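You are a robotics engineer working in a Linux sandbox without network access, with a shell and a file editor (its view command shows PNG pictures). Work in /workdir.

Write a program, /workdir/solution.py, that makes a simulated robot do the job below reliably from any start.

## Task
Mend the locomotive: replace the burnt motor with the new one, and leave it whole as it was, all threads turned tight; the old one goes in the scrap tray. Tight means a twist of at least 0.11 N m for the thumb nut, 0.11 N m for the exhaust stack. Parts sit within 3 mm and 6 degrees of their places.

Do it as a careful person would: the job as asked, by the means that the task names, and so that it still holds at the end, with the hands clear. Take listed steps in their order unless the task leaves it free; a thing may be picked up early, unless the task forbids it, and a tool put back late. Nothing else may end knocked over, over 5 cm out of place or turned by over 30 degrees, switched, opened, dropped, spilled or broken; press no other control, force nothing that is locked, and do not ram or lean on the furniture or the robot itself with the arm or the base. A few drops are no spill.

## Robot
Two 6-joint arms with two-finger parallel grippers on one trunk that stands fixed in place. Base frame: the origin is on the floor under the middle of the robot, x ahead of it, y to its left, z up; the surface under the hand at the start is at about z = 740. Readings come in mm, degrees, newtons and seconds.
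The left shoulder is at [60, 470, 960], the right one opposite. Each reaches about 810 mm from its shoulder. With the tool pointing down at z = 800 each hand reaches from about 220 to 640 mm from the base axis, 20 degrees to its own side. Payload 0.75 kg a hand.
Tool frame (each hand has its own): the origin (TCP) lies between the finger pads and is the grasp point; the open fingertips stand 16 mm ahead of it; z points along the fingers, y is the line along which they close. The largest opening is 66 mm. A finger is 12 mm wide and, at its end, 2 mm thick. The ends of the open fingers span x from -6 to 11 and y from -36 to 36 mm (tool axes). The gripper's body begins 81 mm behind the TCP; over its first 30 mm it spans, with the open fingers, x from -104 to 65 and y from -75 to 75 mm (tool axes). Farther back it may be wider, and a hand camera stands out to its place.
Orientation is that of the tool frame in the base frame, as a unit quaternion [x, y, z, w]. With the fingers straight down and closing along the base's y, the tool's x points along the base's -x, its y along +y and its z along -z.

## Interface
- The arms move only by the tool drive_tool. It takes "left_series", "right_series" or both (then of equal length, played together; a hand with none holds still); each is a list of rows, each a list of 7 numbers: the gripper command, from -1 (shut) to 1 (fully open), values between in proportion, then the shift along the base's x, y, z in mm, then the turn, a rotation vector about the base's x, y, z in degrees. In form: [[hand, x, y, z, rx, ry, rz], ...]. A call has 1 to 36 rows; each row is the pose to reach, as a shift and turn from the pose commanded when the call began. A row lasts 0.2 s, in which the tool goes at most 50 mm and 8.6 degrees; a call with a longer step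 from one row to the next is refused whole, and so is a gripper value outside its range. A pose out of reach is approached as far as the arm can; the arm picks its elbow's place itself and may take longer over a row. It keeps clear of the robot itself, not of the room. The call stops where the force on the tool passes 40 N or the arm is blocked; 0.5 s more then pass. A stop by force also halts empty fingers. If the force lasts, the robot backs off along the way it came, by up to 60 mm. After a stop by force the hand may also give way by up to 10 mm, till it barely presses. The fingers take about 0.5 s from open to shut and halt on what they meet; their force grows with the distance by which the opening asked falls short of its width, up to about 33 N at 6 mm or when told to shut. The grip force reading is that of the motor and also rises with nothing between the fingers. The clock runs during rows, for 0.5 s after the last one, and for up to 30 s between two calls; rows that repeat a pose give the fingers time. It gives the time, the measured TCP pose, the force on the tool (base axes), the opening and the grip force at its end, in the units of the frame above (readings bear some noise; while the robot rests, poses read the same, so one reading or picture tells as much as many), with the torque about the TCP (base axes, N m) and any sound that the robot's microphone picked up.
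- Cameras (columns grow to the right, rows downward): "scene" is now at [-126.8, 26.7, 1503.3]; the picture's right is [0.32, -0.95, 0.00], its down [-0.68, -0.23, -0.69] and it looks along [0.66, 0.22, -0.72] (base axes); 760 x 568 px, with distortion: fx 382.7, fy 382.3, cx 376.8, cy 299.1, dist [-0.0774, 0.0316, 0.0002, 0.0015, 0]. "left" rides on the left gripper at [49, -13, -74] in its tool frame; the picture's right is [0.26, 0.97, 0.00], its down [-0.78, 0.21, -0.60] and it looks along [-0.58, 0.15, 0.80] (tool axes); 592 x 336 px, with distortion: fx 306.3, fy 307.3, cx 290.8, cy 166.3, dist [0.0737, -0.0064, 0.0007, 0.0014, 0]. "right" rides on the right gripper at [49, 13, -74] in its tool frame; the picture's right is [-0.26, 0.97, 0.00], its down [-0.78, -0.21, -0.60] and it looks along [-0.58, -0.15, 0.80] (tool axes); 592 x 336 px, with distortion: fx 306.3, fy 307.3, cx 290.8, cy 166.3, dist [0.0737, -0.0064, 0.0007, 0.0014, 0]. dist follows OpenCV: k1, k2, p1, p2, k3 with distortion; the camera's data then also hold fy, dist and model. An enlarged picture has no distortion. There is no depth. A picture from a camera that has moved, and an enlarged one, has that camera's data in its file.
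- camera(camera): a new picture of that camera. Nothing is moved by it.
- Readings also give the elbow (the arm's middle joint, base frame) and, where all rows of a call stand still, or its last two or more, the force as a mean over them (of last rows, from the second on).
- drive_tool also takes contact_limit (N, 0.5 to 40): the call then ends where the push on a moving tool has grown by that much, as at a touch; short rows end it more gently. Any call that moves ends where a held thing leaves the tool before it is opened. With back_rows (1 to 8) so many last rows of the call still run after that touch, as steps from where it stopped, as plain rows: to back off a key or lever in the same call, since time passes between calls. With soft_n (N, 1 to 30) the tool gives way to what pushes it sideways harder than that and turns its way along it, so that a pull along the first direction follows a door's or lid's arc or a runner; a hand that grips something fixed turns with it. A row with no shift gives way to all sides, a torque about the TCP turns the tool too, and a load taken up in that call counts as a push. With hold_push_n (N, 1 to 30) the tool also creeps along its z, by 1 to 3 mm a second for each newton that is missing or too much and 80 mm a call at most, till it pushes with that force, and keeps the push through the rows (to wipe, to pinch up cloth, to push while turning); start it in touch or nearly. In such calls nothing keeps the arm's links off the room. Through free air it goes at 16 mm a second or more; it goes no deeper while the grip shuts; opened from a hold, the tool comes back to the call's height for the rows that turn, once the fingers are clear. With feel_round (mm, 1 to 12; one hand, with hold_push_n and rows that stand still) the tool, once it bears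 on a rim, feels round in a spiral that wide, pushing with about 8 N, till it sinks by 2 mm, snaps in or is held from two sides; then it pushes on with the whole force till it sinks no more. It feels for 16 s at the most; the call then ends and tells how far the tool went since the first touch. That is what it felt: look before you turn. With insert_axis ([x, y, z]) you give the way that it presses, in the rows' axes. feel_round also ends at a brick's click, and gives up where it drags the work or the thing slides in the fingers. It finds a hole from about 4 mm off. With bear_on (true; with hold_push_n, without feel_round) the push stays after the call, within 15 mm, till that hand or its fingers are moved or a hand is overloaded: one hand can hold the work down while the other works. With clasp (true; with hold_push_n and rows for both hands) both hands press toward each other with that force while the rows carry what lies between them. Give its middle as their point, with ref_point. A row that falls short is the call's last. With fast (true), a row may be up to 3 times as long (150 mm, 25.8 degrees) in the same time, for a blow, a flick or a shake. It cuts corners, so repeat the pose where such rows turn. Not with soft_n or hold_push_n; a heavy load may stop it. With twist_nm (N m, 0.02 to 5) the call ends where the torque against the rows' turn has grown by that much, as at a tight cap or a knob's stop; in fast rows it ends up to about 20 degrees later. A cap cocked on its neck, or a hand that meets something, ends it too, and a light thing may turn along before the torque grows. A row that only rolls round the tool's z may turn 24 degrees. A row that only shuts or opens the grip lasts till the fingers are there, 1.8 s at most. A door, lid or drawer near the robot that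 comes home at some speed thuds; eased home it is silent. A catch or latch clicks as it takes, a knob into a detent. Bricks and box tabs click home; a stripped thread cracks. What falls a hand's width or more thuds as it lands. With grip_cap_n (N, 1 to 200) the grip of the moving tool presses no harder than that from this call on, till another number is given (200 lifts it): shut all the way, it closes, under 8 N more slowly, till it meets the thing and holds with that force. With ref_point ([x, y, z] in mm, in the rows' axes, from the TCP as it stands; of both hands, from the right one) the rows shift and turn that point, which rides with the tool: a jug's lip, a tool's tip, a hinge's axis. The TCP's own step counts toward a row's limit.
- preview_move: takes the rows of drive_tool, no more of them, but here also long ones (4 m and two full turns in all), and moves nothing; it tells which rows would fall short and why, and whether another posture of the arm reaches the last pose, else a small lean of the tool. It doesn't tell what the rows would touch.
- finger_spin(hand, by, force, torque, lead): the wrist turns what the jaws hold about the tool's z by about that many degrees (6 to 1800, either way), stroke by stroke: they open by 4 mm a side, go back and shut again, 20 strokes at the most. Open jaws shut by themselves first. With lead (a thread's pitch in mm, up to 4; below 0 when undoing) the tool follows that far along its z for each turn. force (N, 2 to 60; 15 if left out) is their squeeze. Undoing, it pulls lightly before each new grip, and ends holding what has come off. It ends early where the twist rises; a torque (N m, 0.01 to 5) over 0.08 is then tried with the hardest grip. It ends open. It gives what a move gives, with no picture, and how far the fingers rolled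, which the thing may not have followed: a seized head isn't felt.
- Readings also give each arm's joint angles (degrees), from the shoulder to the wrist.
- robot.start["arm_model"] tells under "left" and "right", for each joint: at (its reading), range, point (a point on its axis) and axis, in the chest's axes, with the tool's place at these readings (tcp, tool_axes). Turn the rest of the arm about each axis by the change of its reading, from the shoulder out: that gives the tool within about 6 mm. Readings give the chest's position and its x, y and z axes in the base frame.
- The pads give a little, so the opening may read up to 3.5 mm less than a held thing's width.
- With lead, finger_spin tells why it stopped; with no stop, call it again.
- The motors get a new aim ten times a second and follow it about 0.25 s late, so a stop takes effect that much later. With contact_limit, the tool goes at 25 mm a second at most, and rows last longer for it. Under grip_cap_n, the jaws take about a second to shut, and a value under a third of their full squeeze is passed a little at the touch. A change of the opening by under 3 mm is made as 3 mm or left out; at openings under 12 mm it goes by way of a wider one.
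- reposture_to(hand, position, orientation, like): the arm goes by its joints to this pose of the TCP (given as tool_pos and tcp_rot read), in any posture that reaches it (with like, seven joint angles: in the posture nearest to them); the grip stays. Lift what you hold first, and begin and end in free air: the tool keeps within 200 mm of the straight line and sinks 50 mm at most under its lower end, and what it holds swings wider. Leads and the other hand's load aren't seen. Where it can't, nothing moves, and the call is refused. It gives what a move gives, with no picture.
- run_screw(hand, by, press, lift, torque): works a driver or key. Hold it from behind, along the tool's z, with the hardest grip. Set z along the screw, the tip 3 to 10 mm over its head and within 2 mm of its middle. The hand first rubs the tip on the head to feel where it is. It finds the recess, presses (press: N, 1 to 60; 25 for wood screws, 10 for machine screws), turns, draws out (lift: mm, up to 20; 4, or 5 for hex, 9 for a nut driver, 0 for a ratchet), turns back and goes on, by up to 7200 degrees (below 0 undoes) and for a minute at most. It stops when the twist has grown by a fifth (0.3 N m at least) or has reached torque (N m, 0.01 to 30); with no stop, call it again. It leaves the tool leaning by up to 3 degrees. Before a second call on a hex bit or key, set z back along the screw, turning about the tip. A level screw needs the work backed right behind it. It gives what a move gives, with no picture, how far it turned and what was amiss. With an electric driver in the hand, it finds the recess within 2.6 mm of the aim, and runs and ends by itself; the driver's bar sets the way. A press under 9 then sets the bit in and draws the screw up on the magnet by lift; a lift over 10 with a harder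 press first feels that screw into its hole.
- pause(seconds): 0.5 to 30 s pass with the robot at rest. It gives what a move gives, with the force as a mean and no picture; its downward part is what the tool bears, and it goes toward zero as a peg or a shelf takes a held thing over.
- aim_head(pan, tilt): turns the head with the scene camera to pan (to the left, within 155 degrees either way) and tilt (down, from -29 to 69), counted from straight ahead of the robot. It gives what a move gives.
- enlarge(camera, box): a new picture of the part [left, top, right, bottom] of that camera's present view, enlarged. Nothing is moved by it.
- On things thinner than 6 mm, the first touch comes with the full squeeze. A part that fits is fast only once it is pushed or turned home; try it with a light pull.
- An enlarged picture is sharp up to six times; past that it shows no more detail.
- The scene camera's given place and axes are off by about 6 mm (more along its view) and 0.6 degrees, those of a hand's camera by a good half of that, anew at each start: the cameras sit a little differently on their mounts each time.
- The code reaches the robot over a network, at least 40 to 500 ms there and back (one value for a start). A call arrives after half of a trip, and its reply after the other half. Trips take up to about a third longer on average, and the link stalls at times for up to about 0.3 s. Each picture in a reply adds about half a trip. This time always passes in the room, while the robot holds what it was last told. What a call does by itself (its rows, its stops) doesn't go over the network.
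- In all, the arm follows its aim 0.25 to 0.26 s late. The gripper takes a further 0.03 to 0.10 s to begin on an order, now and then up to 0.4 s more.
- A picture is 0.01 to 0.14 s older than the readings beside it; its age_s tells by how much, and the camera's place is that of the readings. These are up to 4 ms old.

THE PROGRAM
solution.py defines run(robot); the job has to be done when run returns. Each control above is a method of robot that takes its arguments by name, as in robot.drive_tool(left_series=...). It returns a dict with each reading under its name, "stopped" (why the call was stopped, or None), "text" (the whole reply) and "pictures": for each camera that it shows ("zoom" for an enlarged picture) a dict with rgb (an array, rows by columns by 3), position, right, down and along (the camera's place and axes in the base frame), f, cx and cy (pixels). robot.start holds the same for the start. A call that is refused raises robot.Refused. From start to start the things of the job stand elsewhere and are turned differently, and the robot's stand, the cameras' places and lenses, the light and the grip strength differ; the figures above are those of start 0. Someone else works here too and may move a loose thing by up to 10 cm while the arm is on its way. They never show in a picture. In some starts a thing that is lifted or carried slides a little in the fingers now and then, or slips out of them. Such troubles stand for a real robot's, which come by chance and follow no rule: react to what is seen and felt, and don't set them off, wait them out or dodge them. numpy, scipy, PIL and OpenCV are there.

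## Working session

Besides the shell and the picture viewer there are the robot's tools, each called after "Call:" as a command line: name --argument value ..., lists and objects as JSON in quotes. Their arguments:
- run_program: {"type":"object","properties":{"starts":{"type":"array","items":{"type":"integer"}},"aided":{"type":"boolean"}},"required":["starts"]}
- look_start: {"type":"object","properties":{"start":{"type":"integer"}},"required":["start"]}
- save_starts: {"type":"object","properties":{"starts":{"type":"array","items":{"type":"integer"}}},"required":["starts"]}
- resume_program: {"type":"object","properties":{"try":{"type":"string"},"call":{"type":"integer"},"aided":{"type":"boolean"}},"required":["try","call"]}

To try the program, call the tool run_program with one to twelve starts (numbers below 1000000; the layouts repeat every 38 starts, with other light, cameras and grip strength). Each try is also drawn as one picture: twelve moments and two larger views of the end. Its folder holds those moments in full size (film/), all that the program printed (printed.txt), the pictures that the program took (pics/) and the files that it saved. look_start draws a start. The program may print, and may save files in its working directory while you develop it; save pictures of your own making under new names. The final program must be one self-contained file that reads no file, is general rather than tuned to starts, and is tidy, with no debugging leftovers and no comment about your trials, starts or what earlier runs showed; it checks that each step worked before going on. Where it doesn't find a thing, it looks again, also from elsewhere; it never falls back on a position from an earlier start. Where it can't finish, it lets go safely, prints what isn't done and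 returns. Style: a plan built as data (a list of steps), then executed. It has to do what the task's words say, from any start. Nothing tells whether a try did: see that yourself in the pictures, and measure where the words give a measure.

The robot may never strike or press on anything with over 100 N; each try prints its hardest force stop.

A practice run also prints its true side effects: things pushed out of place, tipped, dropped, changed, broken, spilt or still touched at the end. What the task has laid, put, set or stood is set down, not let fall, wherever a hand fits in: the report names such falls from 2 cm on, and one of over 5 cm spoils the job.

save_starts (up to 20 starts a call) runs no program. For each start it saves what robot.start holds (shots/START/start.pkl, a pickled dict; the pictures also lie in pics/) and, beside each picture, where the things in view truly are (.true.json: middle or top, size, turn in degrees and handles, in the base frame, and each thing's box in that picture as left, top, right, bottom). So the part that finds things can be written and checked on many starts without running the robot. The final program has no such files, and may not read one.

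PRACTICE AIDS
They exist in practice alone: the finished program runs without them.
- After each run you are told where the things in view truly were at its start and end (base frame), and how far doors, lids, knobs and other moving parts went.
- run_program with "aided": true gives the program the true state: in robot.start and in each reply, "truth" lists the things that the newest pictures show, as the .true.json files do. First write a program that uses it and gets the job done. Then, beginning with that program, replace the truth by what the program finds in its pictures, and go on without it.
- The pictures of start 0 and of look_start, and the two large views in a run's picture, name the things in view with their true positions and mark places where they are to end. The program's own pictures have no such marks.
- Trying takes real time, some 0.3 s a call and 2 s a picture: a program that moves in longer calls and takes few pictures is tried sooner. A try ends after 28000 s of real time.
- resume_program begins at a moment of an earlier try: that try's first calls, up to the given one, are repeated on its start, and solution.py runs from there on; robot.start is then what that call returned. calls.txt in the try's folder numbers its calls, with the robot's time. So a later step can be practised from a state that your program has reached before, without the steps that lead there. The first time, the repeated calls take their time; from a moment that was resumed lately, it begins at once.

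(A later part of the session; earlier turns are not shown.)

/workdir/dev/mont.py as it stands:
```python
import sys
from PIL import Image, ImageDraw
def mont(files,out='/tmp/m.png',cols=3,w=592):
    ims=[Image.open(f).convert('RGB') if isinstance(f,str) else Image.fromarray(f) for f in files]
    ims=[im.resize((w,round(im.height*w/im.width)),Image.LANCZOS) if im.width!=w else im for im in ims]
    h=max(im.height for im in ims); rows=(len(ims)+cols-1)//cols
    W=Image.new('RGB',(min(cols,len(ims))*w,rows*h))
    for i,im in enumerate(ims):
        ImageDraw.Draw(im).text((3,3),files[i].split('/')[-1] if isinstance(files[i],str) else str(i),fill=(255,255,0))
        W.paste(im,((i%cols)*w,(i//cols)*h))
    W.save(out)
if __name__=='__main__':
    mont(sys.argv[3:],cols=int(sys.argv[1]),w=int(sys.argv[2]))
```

```bash
cd /workdir && cat dev/parts.py && cat dev/harness.py dev/trace.py dev/build.py solution.py
```

```text
from vis import *
from dataclasses import dataclass


# ---------------------------------------------------------------- the things
# Work frame: the origin lies on the floor under the middle of the chassis, y points to the cab's end, z up.
# A loose part has its own frame, with the origin in the middle of its foot.

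TABLE_TOP, BOARD_TOP, DECK_TOP, TRAY_FLOOR = 740.0, 752.0, 794.0, 4.0
BOARD_X, BOARD_Y = (-190.0, 120.0), (-380.0, 380.0)
GREY, WOOD, BEECH, SLEEPER = (135, 132, 130), (170, 130, 90), (175, 135, 85), (70, 52, 45)
BRASS, DULL_BRASS, STEEL, LEAD = (215, 170, 60), (130, 95, 26), (160, 155, 150), (150, 150, 165)
BLACK, SLATE, RED, GREEN, WHITE = (45, 43, 45), (85, 84, 90), (160, 50, 45), (55, 105, 60), (200, 192, 188)
TOP_COLOURS = [WOOD, SLATE, LEAD, GREEN]        # of the tops that a part may come to lie on, the board's aside
TOP_LEVELS = [BOARD_TOP, TABLE_TOP, DECK_TOP, 803.3, 834.0, 856.0]


def around(half, middle=0.0):
    return middle - half, middle + half


def board_solids():
    solids = [(box(around(1000), around(1000), (700, TABLE_TOP)), WOOD), (box(BOARD_X, BOARD_Y, (TABLE_TOP, BOARD_TOP)), GREY),
              (box(around(20.1, 25), around(20.1, 190.4), (BOARD_TOP, 770)), BEECH), (drum(4.7, (769, 770.05), (25, 190.4), 12), SLEEPER)]
    solids += [(box(around(35.9), around(5.1, 29.1 * k), (BOARD_TOP, 755.2)), SLEEPER) for k in range(-4, 5)]
    for s in (-1, 1):
        solids += [(box(around(2, 17.5 * s), around(125.3), (755.2, 760)), BRASS),
                   (box(around(39.6), around(1.4, 109.5 * s), (BOARD_TOP, 771)), BEECH)]
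        solids += [(box(around(8, 37.9 * t), around(8.9, 72.8 * s), (BOARD_TOP, 779.2)), BEECH) for t in (-1, 1)]
    return solids


def chassis_solids():
    solids = [(box(around(42.25), around(104.2), (792, DECK_TOP)), SLATE), (box(around(38.9), around(104.2), (782.3, 792)), BLACK),
              (box(around(27), around(104.2), (766, 782.3)), BLACK),
              (np.vstack([box(around(36.7), around(22.6, 72.2), [DECK_TOP]), box(around(34.3), around(20.2, 72.2), [803.3])]), WOOD),
              (drum(5.4, (793, 794.05), (0, -14), 14), (15, 15, 15)),
              (drum(2.8, (DECK_TOP, 852.7), (0, -86.1), 12), DULL_BRASS), (drum(2, (852.7, 866.5), (0, -86.1), 10), STEEL)]
    for s in (-1, 1):
        solids += [(box(around(41.7), (104.2 * s, 107.4 * s), (766.8, DECK_TOP)), RED),
                   (box(around(11.8), (107.4 * s, 114.2 * s), (781.5, 790.7)), BLACK),
                   (box(around(38.8), around(6.3, 35.5 * s), (778.9, 788)), BRASS),
                   (box(around(8), around(1.4, 68 * s - 28.3), (DECK_TOP, 798.3)), BLACK),
                   (drum(4, (DECK_TOP, 824), (0, 32 * s - 14), 12), DULL_BRASS), (drum(2, (824, 844), (0, 32 * s - 14), 10), STEEL)]
        solids += [(box(around(1.4, 22 * s), around(8, y), (DECK_TOP, 798.3)), BLACK) for y in (22.1, -82.3)]
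    inner, outer = (drum(radius, (DECK_TOP, 800.3), (0, -14), 16).reshape(2, 16, 3) for radius in (12.3, 15.45))
    return solids + [(np.vstack([ring[:, [k - 1, k]].reshape(-1, 3) for ring in (inner, outer)]), (225, 218, 205)) for k in range(16)]


def cab_solids():
    arch = [(41.3 * t, 104.2 - 8.1 * t * t) for t in np.linspace(-1, 1, 11)] + [(-41.3, 94.1), (41.3, 94.1)]
    solids = [(box(around(39.2), around(25.05), (0, 95)), GREEN), (np.array([(x, y, z) for y in around(27.15) for x, z in arch]), WHITE),
              (box(around(27.9), (-35.9, -25.05), (62.2, 65.1)), GREEN), (box(around(39.6), around(10.1), (29.5, 42.7)), (200, 110, 70)),
              (box(around(39.5), around(18.3), (57.6, 87.3)), BRASS), (box(around(39.7), around(16.45), (59.45, 85.45)), BLACK)]
    for s in (-1, 1):
        solids += [(box(around(12.3, 18.1 * s), around(25.35), (69.5, 89.4)), BRASS),
                   (box(around(10.45, 18.1 * s), around(25.55), (71.35, 87.55)), BLACK)]
    return solids


def bonnet_solids():
    solids = [(box(around(26.1), around(72.1), (0, 62)), GREEN), (box(around(20.1), (-72.9, -72.1), (7.8, 54.4)), (110, 80, 35)),
              (drum(3.2, (61, 62.05), (0, -58), 12), (15, 20, 15))]
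    return solids + [(box(around(27.1), around(1.25, y), (19.6, 26.6)), BRASS) for y in (28.3, -15.9, -60.1)]


def motor_solids(can, cap):
    return [(drum(12.05, (15, 40.3)), can), (drum(12.05, (40.3, 45)), cap), (drum(3.8, (0, 15), sides=12), DULL_BRASS)]


def tray_solids():
    corners = [drum(radius, [z], (x, y), 12) for radius, z in ((4.5, 0), (6.3, 2.5), (7, 22)) for x in (-38, 38) for y in (-48, 48)]
    return [(np.vstack(corners), (150, 50, 45))]


def finger_solids(s):
    tip = [(9.4, -0.1, 16.2), (9.4, 1.6, 16.2), (-0.5, -0.1, 15.7), (-0.5, 1.6, 15.7),
           (15.2, 4.55, -30), (18.6, 21.9, -30), (-16.8, 4.4, -30), (-16.8, 21.9, -30)]
    root = [(15.2, 4, -30.1), (19, 23, -30.1), (-17, 4, -30.1), (-17, 23, -30.1), (-32, 7.5, -70), (-32, 45, -70), (26, 5, -70), (26, 45, -70)]
    knuckle = drum(12, (4, 46), (15, -46), 12)[:, [0, 2, 1]]
    return [(np.array(corners) * (1, s, 1), colour) for corners, colour in ((tip, (35, 32, 30)), (root, None), (knuckle, None))]


BOARD, CHASSIS = Shape(board_solids()), Shape(chassis_solids())
FINGERS = {s: Shape(finger_solids(s)) for s in (-1, 1)}
BACKDROP = Shape([(box(around(900), around(900), (400, 410)), (400, 400, 400))])
ROUND = tuple(range(0, 360, 30))


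@dataclass
class Part:
    shape: Shape
    colour: tuple               # a colour that tells it from the board ...
    mark: tuple                 # ... and the middle of what has it
    likeness: tuple = (0,)      # turns about its upright axis that leave it alike
    place: tuple = None         # its foot on the chassis
    hold: float = 0.0           # the height at which the pads take it ...
    spins: tuple = (0,)         # ... with the tool turned by one of these
    width: float = 0.0          # between the pads
    opening: float = 0.0        # of the fingers that come and go
    entry: float = 0.0          # how far over its place it meets its guides ...
    key: tuple = (0, 0, 0)      # ... with this point
    lift: float = 0.0           # how far over its place it is clear of the rest
    thread: float = 0.0         # degrees for which its thread surely holds

    @property
    def bounds(self):
        return np.array([self.shape.corners.min(0), self.shape.corners.max(0)])


def nut(y):
    shape = Shape([(drum(10, (4, 12)), (150, 115, 40)), (drum(5.5, (0, 4), sides=14), DULL_BRASS), (drum(2.3, (11, 12.05), sides=12), (70, 45, 12))])
    return Part(shape, (190, 145, 40), (0, 0, 9), ROUND, (0, y, 834), 10, (0,), 20, 32, 12, lift=32, thread=2060)


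def motor(can, cap, colour, mark):
    return Part(Shape(motor_solids(can, cap)), colour, mark, ROUND, (0, -14, 779), 33, (0,), 24, 40, 15, lift=45)


PARTS = {
    "cab": Part(Shape(cab_solids()), GREEN, (0, 0, 45), (0,), (0, 72.3, DECK_TOP), 82, (0, 180), 52, 66, 10, lift=78),
    "stack": Part(Shape([(drum(7.9, (0, 30)), (30, 30, 30)), (drum(9.55, (30, 33)), (150, 115, 40)), (drum(6.8, (32, 33.1)), BLACK)]),
                  (45, 42, 38), (0, 0, 17), ROUND, (0, -86.1, 856), 11, (0,), 16, 42, 12, lift=32, thread=1650),
    "bonnet": Part(Shape(bonnet_solids()), GREEN, (0, 0, 40), (0,), (0, -28.1, DECK_TOP), 42, (90, -90), 52, 66, 14, (0, -15, 25), 90),
    "rear nut": nut(18),
    "front nut": nut(-46),
    "ballast": Part(Shape([(box(around(14.9), around(42), (0, 10)), LEAD)] + [(drum(3.1, (9, 10.05), (0, y), 12), BLACK) for y in (-32, 32)]),
                    (120, 120, 138), (0, 0, 8), (0, 180), (0, -14, 824), 9, (90,), 30, 46, 22, lift=42),
    "burnt motor": motor((75, 50, 32), (75, 70, 72), (65, 50, 42), (0, 0, 32)),
    "new motor": motor((165, 160, 158), (200, 70, 60), (190, 62, 55), (0, 0, 43)),
    "tray": Part(Shape(tray_solids()), (150, 50, 45), (0, 0, 14), (0, 180)),
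}

# Boxes (low corner, high corner) that the gripper keeps out of: the board and what is fixed on it, and what may stand round it.
FIXED_BOXES = np.array([[(-1000, -1000, 700), (1000, 1000, BOARD_TOP)], [(5, 170, 740), (45, 211, 770)],
                        [(-46, -126, 740), (46, 126, DECK_TOP)], [(-37, 49, 740), (37, 95, 804)],
                        [(-4, 14, 740), (4, 22, 846)], [(-4, -50, 740), (4, -42, 846)], [(-3, -89, 740), (3, -83, 868)],
                        [(185, -1000, 740), (1000, 1000, 1010)], [(-1000, 490, 740), (1000, 1000, 880)],
                        [(-1000, -1000, 740), (1000, -490, 880)]], float)
TRUNK = np.array([(-1000, -1000, 740), (200, 1000, 842)], float)         # in the base frame
"""dev harness: logging, overlays, checkpoints"""
import sys, time, pickle, os, traceback, inspect
sys.path.insert(0,'/workdir/dev')
import numpy as np, cv2
import world as W, job as J, arm as A
from job import *
from dbg import draw
np.set_printoptions(precision=1,suppress=True,linewidth=200)
OUT=open('out.txt','w'); T0=time.time(); DRV=[]
def say(*a): print(*a,file=OUT,flush=True)
NAMES={'locomotive cab':'cab','engine bonnet':'bonnet','exhaust stack':'stack','locomotive chassis':'chassis','scrap tray':'tray','locomotive project board':'board'}
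class Counter:
    def __init__(s,robot): s.r=robot; s.n=0; s.start=robot.start; s.Refused=robot.Refused; s.last=robot.start; s.truth={}; s.C=None; s.note(robot.start)
    def note(s,r):
        s.fresh=[]
        for t in r.get('truth') or []:
            if 'centre' in t:
                k=NAMES.get(t['name'],t['name']); s.truth[k]=t; s.fresh.append(k)
                if k=='chassis' and s.C is None: s.C=np.array(t['centre'])*(1,1,0)
    def __getattr__(s,name):
        def f(**kw):
            r=getattr(s.r,name)(**kw); s.n+=1; s.note(r)
            if 'left_tool_pos' in r: s.last=r
            if r.get('stopped'): say('   STOP',s.n,name,r['stopped'][:260])
            snd=[l for l in r.get('text','').split('\n') if 'sound' in l.lower() or 'heard' in l.lower()]
            if snd: say('   SOUND',s.n,snd)
            return r
        return f
    def tell(s,*keys):
        return '; '.join('%s %s y%d t%d'%(k,np.array(t['centre'])-s.C,t['yaw'],t['tilt']) for k,t in s.truth.items() if any(x in k for x in keys) and s.C is not None)
VERBOSE=False; R=None; SAVE=True; CNT=[0]
_match=W.match
def match(view,things,names,pivot,sigma,**o):
    F=_match(view,things,names,pivot,sigma,**o)
    st=[f.function for f in inspect.stack(0)[1:4]]
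    if 'search' in st[:2]: return F
    tag='loco' if 'chassis' in names else str(sorted(names)[0])
    if st[0]=='follow_loco' and F.score>.45 and np.abs(F.x).max()<.5: return F
    if st[0]!='confirm' or st[1]=='check_fitted' or F.score<.42 or np.abs(F.x[:2]).max()>4:
        say('   %d %s/%s %s x'%(R.n,st[1],st[0],tag),F.x,'s%.2f n%d'%(F.score,F.count))
    if SAVE and (st[0]!='confirm' or st[1]=='check_fitted' or F.score<.5):
        B=[(sh,F.motion@T if k in names else T) for k,(sh,T) in things.items()]
        im=draw(view,B,[i for i,k in enumerate(things) if k in names],k=1,text='%d %s %.2f'%(R.n,tag,F.score)); CNT[0]+=1
        os.makedirs('ov',exist_ok=True); cv2.imwrite('ov/%04d_%d_%s.jpg'%(R.n,CNT[0]%10,tag.replace(' ','')),im[...,::-1])
    return F
W.match=match
def wrap(cls,name,post):
    f=getattr(cls,name)
    def g(s,*a,**k):
        n0=R.n; r=f(s,*a,**k); post(s,r,n0,*a,**k); return r
    g.__name__=name; setattr(cls,name,g)
def tilt(T): return np.degrees(np.arcsin(T[:2,2]))
wrap(Hand,'ease',lambda h,r,n0,goal,point,*a,**k: (R.n>n0+2 or inspect.stack(0)[2].function=='seat') and say('   %d ease x%d miss'%(R.n,R.n-n0),apply(h.pose,point)-goal))
wrap(Hand,'plumb',lambda h,r,n0,goal,point,*a,**k: inspect.stack(0)[2].function in ('seat','comes_off') and say('   %d plumb x%d miss'%(R.n,R.n-n0),apply(h.pose,point)-goal))
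wrap(Hand,'set_gap',lambda h,r,n0,gap: gap==0 and inspect.stack(0)[3].function!='regrip' and say('   %d shut gap %.1f pad'%(R.n,h.gap),apply(h.pose,PAD),'tilt',tilt(h.pose)))
wrap(Hand,'sweep',lambda h,r,n0,*a,**k: h.grip<-.9 and (VERBOSE or inspect.stack(0)[3].function!='unscrew' or h.torque<-.2 or abs(h.gap-PARTS['stack'].width+1.5)>1 and h.gap<17) and say('   %d rolled to %.0f gap %.1f pad'%(R.n,h.q[5],h.gap),apply(h.pose,PAD),'tilt',tilt(h.pose),'M %.2f'%h.torque))
def _pressed(h,r,n0,*a,**k):
    held=M.world.held
    say('   %d press'%R.n,a,k,'foot',(h.pose@held[2])[:3,3] if held else apply(h.pose,PAD),'F',r[h.name+'_contact_force'],'|',' / '.join(l for l in r['text'].split('\n') if not l.startswith(("left joints","right joints",'left_','right_','chest','head','truth','time')))[:300])
wrap(Hand,'press',_pressed)
wrap(Planner,'transfer',lambda p,r,n0,name,*a,**k: r and say('   plan',name,r[0].name,'pitch %.0f'%np.degrees(np.arccos(-r[1][2,2])),'J6',[round(r[0].joints_for(T@r[1])[5]) for T in r[2:]],'stretch',[round(r[0].stretch(T@r[1])) for T in r[2:]],'to',r[3][:3,3],'lean',tilt(r[2]@r[1]),tilt(r[3]@r[1])))
wrap(Planner,'screwing',lambda p,r,n0,name: say('   screwing',name,r[0].name,'lean %.1f'%np.degrees(np.arccos(min(1,-r[1][2,2]))),'stretch %.0f'%r[0].stretch(pose(PARTS[name].place)@r[1])))
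wrap(Planner,'viewpoint',lambda p,r,n0,h,T,t: say('   viewpoint',(r-T)[:2,3]))
_drive=Hand.drive
def drive(h,rows,slack,**o):
    q0,s0=h.q.copy(),h.slack.copy()
    try: return _drive(h,rows,slack,**o)
    finally: DRV.append(dict(n=R.n,hand=h.name,q0=q0,s0=s0,q1=h.q.copy(),rows=np.array(rows),slack=np.array(slack),opt=o,by=inspect.stack(0)[2].function,held=M.world.held[1] if M.world.held else None,grip=h.grip))
Hand.drive=drive
J.print=lambda *a: (say('!!',R.n,*a),say(''.join(traceback.format_exc(limit=-4).splitlines(True)[1:-1:3])),save('t%d'%R.n))
def _over(w,r,n0): h,name,g=w.held; say('   %d hangs at'%R.n,offset(pose(PARTS[name].place),h.pose@g))
wrap(World,'sight_over_place',_over)
wrap(World,'height_over_place',lambda w,r,n0,*a: say('   %d over place %.1f'%(R.n,r)))
def save(tag):
    w=M.world
    d=dict(n=R.n,C=R.C,hands=[{k:v for k,v in h.__dict__.items() if k!='robot'} for h in M.hands],world={k:v for k,v in w.__dict__.items() if k not in('robot','hands','held')},held=w.held and (w.held[0].name,)+w.held[1:],
           extra={k:v for k,v in M.__dict__.items() if k not in ('hands','world','planner','troubles')})
    pickle.dump(d,open(tag+'.pkl','wb')); say('== saved',tag,'call',R.n,'t',R.last['time'],'real %.0f'%(time.time()-T0)); pickle.dump(DRV,open('drv.pkl','wb'))
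def begin(robot,state=None):
    global R,M
    R=Counter(robot)
    if state:
        d=pickle.load(open(state,'rb'))
        if 'arm_model' not in R.start: R.start={**pickle.load(open('/workdir/shots/11/start.pkl','rb')),**R.start}
    M=Mender(R)
    if state:
        R.n=d['n']; R.C=d['C']
        for h,s in zip(M.hands,d['hands']): h.__dict__.update({'last_read':s['q'],**s})
        M.world.__dict__.update(d['world']); M.__dict__.update(d['extra'])
        if d['held']: M.world.held=([h for h in M.hands if h.name==d['held'][0]][0],)+tuple(d['held'][1:])
    return R,M
def steps(first,last):
    for k in range(first,last):
        action,name=J.PLAN[k]; say('STEP',k,action.__name__,name)
        M.perform(action,name)
        say('   at',M.world.at[name][:3,3] if name in M.world.at else None,'| true',R.tell(name.split()[-1] if 'motor' not in name else name)); save('s%d'%k)
def guarded(f):
    def run(robot):
        try: f(robot)
        except Exception: say(traceback.format_exc(limit=-5)); save('fail')
    return run
from off import *
run,a,b=sys.argv[1],int(sys.argv[2]),int(sys.argv[3]); ck=sys.argv[4] if len(sys.argv)>4 else 'fail'
import glob
run=glob.glob('/workdir/runs/'+run+'*')[0]
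M=restore(run+'/%s.pkl'%ck); H={h.name:h for h in M.hands}
np.set_printoptions(precision=1)
for d in pickle.load(open(run+'/drv.pkl','rb')):
    if a<=d['n']<=b:
        h=H[d['hand']]; T=h.pose_at(d['q1'])
        print(d['n'],d['by'],'g%.2f'%d['grip'],len(d['rows']),'last',d['rows'][-1],'pad',apply(T,PAD),'tilt',np.degrees(np.arcsin(T[:2,2])),'J6 %.0f'%d['q1'][5],'slack0',d['s0'].round(1))
"""concatenate the modules into one file"""
import re,sys
HEAD='''"""Mend the locomotive: take it apart, scrap the burnt motor, fit the new one and put all back with the threads tight.

Things are found by fitting the edges of simple solid models to the cameras' pictures. The same fits correct the arms'
readings, and a model of the joints' friction lets the soft arms be steered to a fraction of a millimetre.
PLAN, at the end, lists the steps. Units are mm, degrees, N and N m.
"""
import copy
import math
from dataclasses import dataclass

import cv2
import numpy as np
from scipy.spatial import ConvexHull
from scipy.spatial.transform import Rotation
'''
out=HEAD
for m in ('vis','parts','arm','world','job'):
    s=open('/workdir/dev/%s.py'%m).read()
    out+='\n\n'+s[s.index('# ------'):].rstrip()+'\n'
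open(sys.argv[1] if len(sys.argv)>1 else '/workdir/solution.py','w').write(out)
import sys; sys.path.insert(0,'/workdir/dev')
from harness import *
@guarded
def run(robot):
    J.ATTEMPTS=3
    R,M=begin(robot); steps(0,15)
```

```bash
cd /workdir && cat dev/vis.py
```

```text
import math
import cv2
import numpy as np
from scipy.spatial import ConvexHull
from scipy.spatial.transform import Rotation


# ---------------------------------------------------------------- poses

def rot(vector):
    """Rotation matrix of a rotation vector in degrees."""
    return cv2.Rodrigues(np.radians(np.asarray(vector, float)))[0]


def rotvec(matrix):
    return np.degrees(Rotation.from_matrix(matrix[:3, :3]).as_rotvec())


def pose(position=(0, 0, 0), rotation=None):
    T = np.eye(4)
    T[:3, 3] = position
    if rotation is not None:
        T[:3, :3] = rotation
    return T


def inv(T):
    return pose(-T[:3, :3].T @ T[:3, 3], T[:3, :3].T)


def apply(T, points):
    return np.asarray(points, float) @ T[:3, :3].T + T[:3, 3]


def twist(x, pivot):
    """The motion that turns by x[3:] about the pivot and shifts by x[:3]."""
    R = rot(x[3:])
    return pose(pivot - R @ pivot + x[:3], R)


def offset(A, B):
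    """Shift and turn that lead from pose A to pose B."""
    return np.r_[B[:3, 3] - A[:3, 3], rotvec(B[:3, :3] @ A[:3, :3].T)]


# ---------------------------------------------------------------- shapes

def box(x, y, z):
    return np.array([(a, b, c) for a in x for b in y for c in z], float)


def drum(radius, z, at=(0, 0), sides=28):
    angles = np.arange(sides) * 2 * math.pi / sides
    radius = radius * (1 + 3.3 / sides ** 2)
    return np.array([(at[0] + radius * math.cos(a), at[1] + radius * math.sin(a), h) for h in z for a in angles])


class Shape:
    """A rigid thing made of convex solids, each given as (corners, colour). A solid without a colour only hides."""

    def __init__(self, solids):
        self.solids, corners, edges, normals = [], [], [], []
        count = 0
        for points, colour in solids:
            hull = ConvexHull(points)
            planes = hull.equations
            middle = points.mean(0)
            unique = planes[np.unique(planes.round(4) + 0.0, axis=0, return_index=True)[1]]
            self.solids.append((unique, middle, np.linalg.norm(points - middle, axis=1).max(), colour))
            for a, face in enumerate(hull.simplices):
                for k, b in enumerate(hull.neighbors[a]):
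                    if colour is not None and a < b and planes[a, :3] @ planes[b, :3] < 0.99999:
                        edges.append(np.delete(face, k) + count)
                        normals.append((planes[a, :3], planes[b, :3]))
            corners.append(points)
            count += len(points)
        self.corners = np.vstack(corners)
        self.edges = np.array(edges, int).reshape(-1, 2)
        self.normals = np.array(normals).reshape(-1, 2, 3)
        self.sharp = (self.normals[:, 0] * self.normals[:, 1]).sum(1) < 0.85


def cast(bodies, eye, rays):
    """Distance, shaded colour (NaN where unknown) and body index of what each unit ray meets first."""
    depth = np.full(len(rays), np.inf)
    colours = np.full((len(rays), 3), np.nan)
    owner = np.full(len(rays), -1)
    for index, (shape, T) in enumerate(bodies):
        origin, local = apply(inv(T), eye), rays @ T[:3, :3]
        for planes, middle, radius, colour in shape.solids:
            reach = middle - origin
            span = reach @ reach - radius ** 2
            near = np.flatnonzero(local @ reach > (math.sqrt(span) if span > 0 else -np.inf))
            if not len(near):
                continue
            slope = local[near] @ planes[:, :3].T
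            slope[np.abs(slope) < 1e-9] = 1e-9
            t = -(planes[:, :3] @ origin + planes[:, 3]) / slope
            entries = np.where(slope < 0, t, -np.inf)
            entry = entries.max(1)
            hit = (entry < np.where(slope > 0, t, np.inf).min(1)) & (entry > 0) & (entry < depth[near])
            near = near[hit]
            depth[near], owner[near] = entry[hit], index
            if colour is None:
                colours[near] = np.nan
            else:
                upward = planes[entries[hit].argmax(1), :3] @ T[2, :3]
                colours[near] = np.outer(0.65 + 0.35 * upward, colour)
    return depth, colours, owner


# ---------------------------------------------------------------- pictures

TONES = np.array([[1 / 3, 1 / 3, 1 / 3], [1.6, -1.6, 0], [0.8, 0.8, -1.6]], np.float32)


def tones(rgb):
    """Log brightness and two colour ratios: their steps at an edge do not depend on the light's strength or cast."""
    return np.log(np.asarray(rgb, np.float32) + 20) @ TONES.T


class View:
    """A picture with its lens and the camera's pose (x right, y down, z along the view)."""

    def __init__(self, picture):
        self.rgb = np.asarray(picture["rgb"])
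        self.height, self.width = self.rgb.shape[:2]
        self.f = picture["f"]
        self.K = np.array([[self.f, 0, picture["cx"]], [0, picture.get("fy", self.f), picture["cy"]], [0, 0, 1.0]])
        self.dist = np.array(picture.get("dist", np.zeros(5)), float)
        axes = np.array([picture["right"], picture["down"], picture["along"]], float).T
        self.pose = pose(picture["position"], Rotation.from_matrix(axes).as_matrix())
        self.smooth = cv2.GaussianBlur(self.rgb.astype(np.float32), (0, 0), 0.6)
        self.tones = tones(self.smooth)

    def project(self, points):
        local = apply(inv(self.pose), points)
        xy = local[..., :2] / np.maximum(local[..., 2:], 1e-6)
        x, y = np.clip(xy[..., 0], -1.8, 1.8), np.clip(xy[..., 1], -1.8, 1.8)
        k1, k2, p1, p2, k3 = self.dist
        r2 = x * x + y * y
        gain = 1 + r2 * (k1 + r2 * (k2 + r2 * k3))
        bent = np.stack([x * gain + 2 * p1 * x * y + p2 * (r2 + 2 * x * x),
                         y * gain + 2 * p2 * x * y + p1 * (r2 + 2 * y * y)], -1)
        return bent * self.K.diagonal()[:2] + self.K[:2, 2]

    def rays(self, pixels):
        xy = cv2.undistortPoints(np.asarray(pixels, float).reshape(-1, 1, 2), self.K, self.dist)[:, 0]
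        rays = np.c_[xy, np.ones(len(xy))] @ self.pose[:3, :3].T
        return rays / np.linalg.norm(rays, axis=1, keepdims=True)

    def on_level(self, pixels, z):
        """Where the rays of these pixels meet the level plane at height z."""
        eye, rays = self.pose[:3, 3], self.rays(pixels)
        return eye + rays * ((z - eye[2]) / rays[:, 2:])

    def inside(self, pixels, margin=0):
        return ((pixels >= margin) & (pixels <= np.array([self.width, self.height]) - 1 - margin)).all(-1)


def sample(image, pixels):
    pixels = pixels.astype(np.float32)
    return cv2.remap(image, pixels[..., 0], pixels[..., 1], cv2.INTER_LINEAR, borderMode=cv2.BORDER_REPLICATE)


# ---------------------------------------------------------------- fitting shapes to pictures

def outline(view, bodies, wanted, spacing=4.0):
    """Points on the visible edges of the wanted bodies, with their normals in the picture and the tone step to expect."""
    eye = view.pose[:3, 3]
    found = []
    for index in wanted:
        shape, T = bodies[index]
        ends = shape.corners[shape.edges]
        facing = np.einsum("ekc,ec->ek", shape.normals, apply(inv(T), eye) - ends[:, 0]) > 0
        shown = np.flatnonzero((facing[:, 0] != facing[:, 1]) | (facing.all(1) & shape.sharp))
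        if not len(shown):
            continue
        ends = apply(T, ends[shown])
        along = ends[:, 1] - ends[:, 0]
        length = np.linalg.norm(along, axis=1)
        closest = ends[:, 0] + along * np.clip(((eye - ends[:, 0]) * along).sum(1) / length ** 2, 0, 1)[:, None]
        steps = np.r_[0, np.cumsum(length * view.f / np.linalg.norm(closest - eye, axis=1) / spacing)]
        marks = np.arange(0.5, steps[-1])
        edge = np.searchsorted(steps, marks) - 1
        share = (marks - steps[edge]) / np.diff(steps)[edge]
        found.append(np.c_[ends[edge, 0] + along[edge] * share[:, None], along[edge] / length[edge, None],
                           np.full(len(edge), index), shown[edge], share])
    found = np.vstack(found) if found else np.zeros((0, 9))
    found = found[((found[:, :3] - eye) @ view.pose[:3, 2] > 15) & view.inside(view.project(found[:, :3]), 3)]
    if not len(found):
        return found[:, :3], found[:, :2], found[:, :3], found[:, 6:]
    points = found[:, :3]
    pixels = view.project(points)
    tangent = view.project(points + 0.2 * found[:, 3:6]) - pixels
    normal = tangent[:, ::-1] * (1, -1) / (np.linalg.norm(tangent, axis=1, keepdims=True) + 1e-9)
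    distance = np.linalg.norm(points - eye, axis=1)
    depth, colours, _ = cast(bodies, eye, np.vstack([(points - eye) / distance[:, None],
                                                     view.rays(pixels - 1.5 * normal), view.rays(pixels + 1.5 * normal)]))
    depth, colours = depth.reshape(3, -1), colours.reshape(3, -1, 3)
    step = tones(colours[2]) - tones(colours[1])
    keep = (depth[0] > distance - 0.15) & (np.linalg.norm(np.nan_to_num(step), axis=1) > 0.15)
    return points[keep], normal[keep], step[keep], found[keep, 6:]


def search_edges(view, pixels, normal, step, reach):
    """For each point: how far along its normal the picture shows the expected step, and how well it does (0 to 1)."""
    shifts = np.arange(-reach - 2, reach + 2.1, 0.5)
    line = pixels[:, None] + normal[:, None] * shifts[:, None]
    profile = sample(view.tones, line)
    change = profile[:, 4:] - profile[:, :-4]
    size = np.linalg.norm(step, axis=1, keepdims=True)
    agreement = np.einsum("nsc,nc->ns", change, step / size)
    quality = np.tanh(np.maximum(agreement, 0) / (0.08 + 0.25 * size)) * np.clip(agreement / (np.linalg.norm(change, axis=2) + 1e-6), 0, 1)
    peak = (agreement[:, 2:-2] >= agreement[:, 1:-3]) & (agreement[:, 2:-2] >= agreement[:, 3:-1])
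    rating = quality[:, 2:-2] * peak * np.exp(-0.5 * (shifts[4:-4] / (0.8 * reach)) ** 2)
    best = rating.argmax(1) + 2
    rows = np.arange(len(best))[:, None]
    plain = sample(view.smooth, line)
    slope = (plain[:, 3:-1] - plain[:, 1:-3])[rows, best[:, None] + np.arange(-2, 3)]
    weight = np.maximum(np.einsum("nsc,nc->ns", slope, slope[:, 2]), 0)
    weight = (weight - 0.8 * weight.min(1, keepdims=True)) + 1e-6
    fine = weight @ np.arange(-1, 1.1, 0.5) / weight.sum(1)
    return shifts[best + 2] + 1.2 * fine, quality[rows[:, 0], best] * (rating.max(1) > 0.1)


def jacobian(view, points, normal, pivot):
    base = view.project(points)
    return np.stack([((view.project(apply(twist(0.02 * unit, pivot), points)) - base) * normal).sum(1) / 0.02
                     for unit in np.eye(6)], 1)


def coarse_guesses(view, points, normal, step, reach, turns, count):
    """The best few shifts and turns of the outline in the picture, as displacements of its points."""
    blur = max(1.2, reach / 14)
    stride = max(1, round(blur * 0.8))
    soft = cv2.GaussianBlur(view.tones, (0, 0), blur)
    gy, gx = np.gradient(soft * 2.5 * blur, axis=(0, 1))
    pad = int(reach) + 2
    field = np.pad(np.concatenate([gx, gy], 2), ((pad, pad), (pad, pad), (0, 0)))
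    grid = np.arange(-(int(reach) // stride), int(reach) // stride + 1) * stride
    pick = np.unique(np.linspace(0, len(points) - 1, 260).astype(int))
    size = np.linalg.norm(step[pick], axis=1)
    probe = (normal[pick, :, None] * (step[pick] / size[:, None])[:, None]).reshape(-1, 6).astype(np.float32)
    pixels = view.project(points)
    middle = pixels.mean(0)
    guesses = []
    for turn in turns:
        turned = middle + (pixels - middle) @ rot((0, 0, turn))[:2, :2].T
        at = np.clip(turned[pick].round().astype(int), 0, (view.width - 1, view.height - 1)) + pad
        patches = field[at[:, 1, None, None] + grid[:, None], at[:, 0, None, None] + grid]
        response = np.einsum("nyxc,nc->nyx", patches, probe) / (0.08 + 0.4 * size[:, None, None])
        score = np.tanh(response).clip(-0.3).mean(0).astype(np.float32)
        for y, x in np.argwhere(score == cv2.dilate(score, np.ones((5, 5)))):
            guesses.append((score[y, x], turned + (grid[x], grid[y]) - pixels))
    guesses.sort(key=lambda guess: -guess[0])
    chosen = []
    for _, shift in guesses[:60]:
        if all(np.abs(shift - other).max() > 3 * blur for other in chosen):
            chosen.append(shift)
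    return chosen[:count]


class Fit:
    """The motion that lays some bodies on their edges in a picture; `score` is the share of the outline that was found."""

    def __init__(self, x, pivot, score=0.0, count=0, info=None):
        self.x, self.pivot, self.motion, self.score, self.count = x, pivot, twist(x, pivot), score, count
        self.info = np.zeros((6, 6)) if info is None else info

    def doubt(self, view):
        """The covariance of a small thing's shift and turn: its distance from the camera is the least sure."""
        ray = 0.015 * np.r_[self.pivot - view.pose[:3, 3], 0, 0, 0]
        return np.linalg.inv(self.info + 0.05 * np.eye(6)) + 0.04 * np.eye(6) + np.outer(ray, ray)


def refine(view, bodies, moving, pivot, sigma, x, reaches):
    """Gauss-Newton on the edge distances, from the motion x, with a prior of the given spread around no motion."""
    prior = np.diag(1 / np.square(sigma))
    for reach in reaches:
        motion = twist(x, pivot)
        moved = [(shape, motion @ T if i in moving else T) for i, (shape, T) in enumerate(bodies)]
        points, normal, step, _ = outline(view, moved, moving)
        if len(points) < 8:
            return Fit(x, pivot)
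        for _ in range(2):
            pixels = view.project(points)
            gap, quality = search_edges(view, pixels, normal, step, reach)
            J = jacobian(view, points, normal, pivot + x[:3])
            dx = np.zeros(6)
            for scale in (reach, reach / 2, reach / 4, reach / 4):
                weight = quality / (1 + ((gap - J @ dx) / scale) ** 2) ** 2
                info = (J.T * weight) @ J / (1.0 + 0.4 * reach) ** 2
                dx = np.linalg.solve(info + prior, (J.T * weight) @ gap / (1.0 + 0.4 * reach) ** 2 - prior @ x)
            points = apply(twist(dx, pivot + x[:3]), points)
            x = np.r_[x[:3] + dx[:3], rotvec(rot(dx[3:]) @ rot(x[3:]))]
    support = quality * np.exp(-0.5 * ((gap - J @ dx) / 0.8) ** 2)
    return Fit(x, pivot, support.mean(), len(points), info)


def fit(view, bodies, moving, pivot, sigma, reach=0, turns=(0,), tries=3):
    """Move the given bodies together till they match the picture; with a reach (pixels), first search that far."""
    sigma, pivot = np.asarray(sigma, float), np.asarray(pivot, float)
    starts = [np.zeros(6)]
    points, normal, step, _ = outline(view, bodies, moving)
    if reach and len(points) >= 8:
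        J = np.vstack([jacobian(view, points, np.tile(axis, (len(points), 1)), pivot) for axis in np.eye(2)])
        starts = [np.linalg.solve(J.T @ J / len(points) + np.diag(4 / sigma ** 2), J.T @ shift.T.ravel() / len(points))
                  for shift in coarse_guesses(view, points, normal, step, reach, turns, tries)]
    fits = [refine(view, bodies, moving, pivot, sigma, x, (8, 4) if reach > 15 else (4,)) for x in starts]
    best = max(fits, key=lambda f: f.score * f.count ** 0.25 * math.exp(-0.004 * np.sum((f.x / sigma) ** 2)))
    return refine(view, bodies, moving, pivot, sigma, best.x, (3, 2))
```

```bash
cd /workdir && ls runs | tail -8; ls runs/037_start1 runs/037_start3 | head -60; head -c 1500 runs/037_start1/calls.txt; echo; cat dev/off.py
```

```text
033_start11
034_start11
035_start11
036_start1
036_start6
037_start1
037_start3
start11.pkl
runs/037_start1:
calls.txt
drv.pkl
fail.pkl
film
film.png
out.txt
ov
pics
printed.txt
s0.pkl
s1.pkl
s2.pkl
s3.pkl
s4.pkl
solution.py
t323.pkl
t330.pkl
t333.pkl

runs/037_start3:
calls.txt
drv.pkl
fail.pkl
film
film.png
out.txt
ov
pics
printed.txt
s0.pkl
s1.pkl
s2.pkl
s3.pkl
solution.py
t230.pkl
t252.pkl
t292.pkl
1 3.0 s drive_tool
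2 6.5 s drive_tool
3 8.0 s aim_head
4 8.3 s camera
5 9.0 s enlarge
6 10.8 s enlarge
7 12.4 s enlarge
8 12.9 s enlarge
9 13.4 s enlarge
10 22.5 s drive_tool
11 25.1 s drive_tool
12 27.1 s drive_tool
13 27.4 s camera
14 29.6 s drive_tool
15 29.9 s camera
16 33.8 s drive_tool
17 34.1 s camera
18 36.6 s drive_tool
19 39.9 s drive_tool
20 40.9 s drive_tool
21 43.9 s drive_tool
22 45.8 s drive_tool
23 46.1 s camera
24 48.6 s drive_tool
25 48.9 s camera
26 52.8 s drive_tool
27 53.1 s camera
28 55.3 s drive_tool
29 59.1 s drive_tool
30 59.4 s enlarge
31 59.9 s enlarge
32 60.4 s enlarge
33 63.4 s drive_tool
34 66.7 s drive_tool
35 68.4 s drive_tool
36 68.7 s camera
37 70.6 s drive_tool
38 71.8 s drive_tool
39 73.1 s drive_tool
40 74.3 s drive_tool
41 75.6 s drive_tool
42 76.8 s drive_tool
43 78.1 s drive_tool
44 79.3 s drive_tool
45 80.6 s drive_tool
46 82.3 s drive_tool
47 83.8 s drive_tool
48 85.3 s drive_tool
49 86.5 s drive_tool
50 88.7 s drive_tool
51 91.0 s drive_tool
52 92.5 s drive_tool
53 92.8 s camera
54 94.8 s drive_tool
55 96.9 s drive_tool
56 98.1 s drive_tool
57 100.0 s drive_tool
58 101.9 s drive_tool
59 104.0 s drive_tool
60 104.3 s enlarge
61 104.8 s enlarge
62 105.3 s enlarge
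63 109.1 s drive_tool
64 113.3 s drive_tool
65 115.0 s drive_tool
66 115.3 s camera
67 116.7 s drive_tool
68 117.1 s camera
69 119.0 s drive_tool
70 120.4 s drive_tool
71 121.9 s drive_tool
72 123.3 s drive_tool
73 124.5 s drive_tool
74 125.8 s drive_tool
75 127.0 s drive_tool
"""offline: load a checkpoint without a robot"""
import pickle, sys, time
from job import *
from dbg import draw
from mont import mont
np.set_printoptions(precision=2,suppress=True,linewidth=200)
class Fake:
    Refused=ValueError
    def __init__(s,n=11): s.start=pickle.load(open('/workdir/shots/%d/start.pkl'%n,'rb'))
def restore(f):
    d=pickle.load(open(f,'rb')); M=Mender(Fake())
    for h,s in zip(M.hands,d['hands']): h.__dict__.update(s)
    M.world.__dict__.update(d['world'])
    if d['held']: M.world.held=([h for h in M.hands if h.name==d['held'][0]][0],)+tuple(d['held'][1:])
    return M
def overlay(view,things,names,F,k=2):
    B=[(sh,F.motion@T if n in names else T) for n,(sh,T) in things.items()]
    return draw(view,B,[i for i,n in enumerate(things) if n in names],k=k,text='%.2f'%F.score)
```

```bash
cd /workdir && cut -c1-220 runs/037_start1/out.txt | tail -70
```

```text
   168 press (3, 1.2) {} foot [-135.5   44.5  752.4] F [-1.6, 2.1, 9.1] | 
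   at [-134.7   43.7  752. ] | true bonnet [-135.   44.  783.] y-90 t0
== saved s3 call 175 t 313.7 real 327
STEP 4 set_aside rear nut
   screwing rear nut left lean 0.0 stretch 552
   179 take_bearings/sight_loco loco x [ 0.6 -0.8 -0.4  0.5  0.3  0. ] s0.73 n725
   184 shut gap 18.3 pad [ -0.2  18.5 842.2] tilt [0.2 0. ]
   213 ease x5 miss [-0.6 -0.5 -0.9]
   225 ease x3 miss [-0.1 -0.  -0.2]
   234 plumb x2 miss [-0.1  0.2 -0.3]
   235 height_over_place/sight rear nut x [ 0.6 -0.4 -0.1 -0.   0.  -0. ] s0.48 n91
   235 height_over_place/sight_loco loco x [-0.9 -0.4  0.3  0.  -1.   0.1] s0.69 n256
   235 over place 10.5
   244 sight_held/sight rear nut x [-0.3  0.3 -1.   0.  -0.  -0. ] s0.54 n89
   246 press (3, 1.2) {} foot [ 97.9 194.7 751.6] F [-1.9, 1.1, 9.7] | 
   at [ 98.3 194.2 752. ] | true thumb nut [ 99. 194. 758.] y-163 t0
== saved s4 call 253 t 486.8 real 505
STEP 5 set_aside front nut
   screwing front nut left lean 1.5 stretch 597
   257 take_bearings/sight_loco loco x [ 0.6 -0.6  0.4  0.1  0.  -0.1] s0.61 n632
   264 shut gap 17.7 pad [  0.7 -45.6 845.9] tilt [ 1.1 -1.2]
   270 ease x3 miss [-0.1 -0.5  0.5]
   277 ease x3 miss [-0.2 -0.1 -0.5]
   286 ease x5 miss [-0.3  0.2  0.6]
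   318 plumb x2 miss [-0.2  0.4  0.7]
   319 height_over_place/sight front nut x [-0.4 -0.3 -0.4 -0.   0.   0. ] s0.35 n77
   319 height_over_place/sight_loco loco x [-0.7 -0.2  4.7 -3.4 -0.7  0. ] s0.39 n362
   319 height_over_place/sight_loco loco x [-0.  -0.1  7.7 -5.7  0.1 -0.3] s0.55 n424
   319 over place 4.5
   321 plumb x2 miss [-0.4 -2.6  7. ]
!! 323 Trouble with the front nut: the hand is held off its aim.
  File "/workdir/dev/job.py", line 320, in regrip
  File "/workdir/dev/job.py", line 217, in close_on
  File "/workdir/dev/harness.py", line 50, in g
  File "/workdir/dev/arm.py", line 258, in ease

== saved t323 call 323 t 637.3 real 658
   330 survey/follow_loco loco x [-0.5  0.4 -0.  -0.   0.  -0. ] s0.32 n2665
   330 survey/follow_loco loco x [-0.2  0.4 -0.4 -0.  -0.  -0. ] s0.32 n2662
!! 330 Trouble with the front nut: the board is not where it was.
  File "/workdir/dev/job.py", line 492, in perform
  File "/workdir/dev/job.py", line 478, in recover
  File "/workdir/dev/world.py", line 126, in survey
  File "/workdir/dev/world.py", line 121, in follow_loco

== saved t330 call 330 t 649.3 real 673
   333 survey/follow_loco loco x [-0.5  0.4 -0.  -0.   0.  -0. ] s0.31 n2667
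   333 survey/follow_loco loco x [-0.3  0.4 -0.3 -0.  -0.  -0. ] s0.32 n2669
!! 333 Trouble with the front nut: the board is not where it was.
  File "/workdir/dev/job.py", line 492, in perform
  File "/workdir/dev/job.py", line 478, in recover
  File "/workdir/dev/world.py", line 126, in survey
  File "/workdir/dev/world.py", line 121, in follow_loco

== saved t333 call 333 t 649.3 real 680
Traceback (most recent call last):
  File "/workdir/dev/harness.py", line 99, in run
    try: f(robot)
         ~^^^^^^^
  File "solution.py", line 6, in run
    R,M=begin(robot); steps(0,15)
                      ~~~~~^^^^^^
  File "/workdir/dev/harness.py", line 95, in steps
    M.perform(action,name)
    ~~~~~~~~~^^^^^^^^^^^^^
  File "/workdir/dev/job.py", line 500, in perform
    raise Trouble(f"giving up on the {name}")
arm.Trouble: giving up on the front nut

== saved fail call 333 t 649.3 real 680
```

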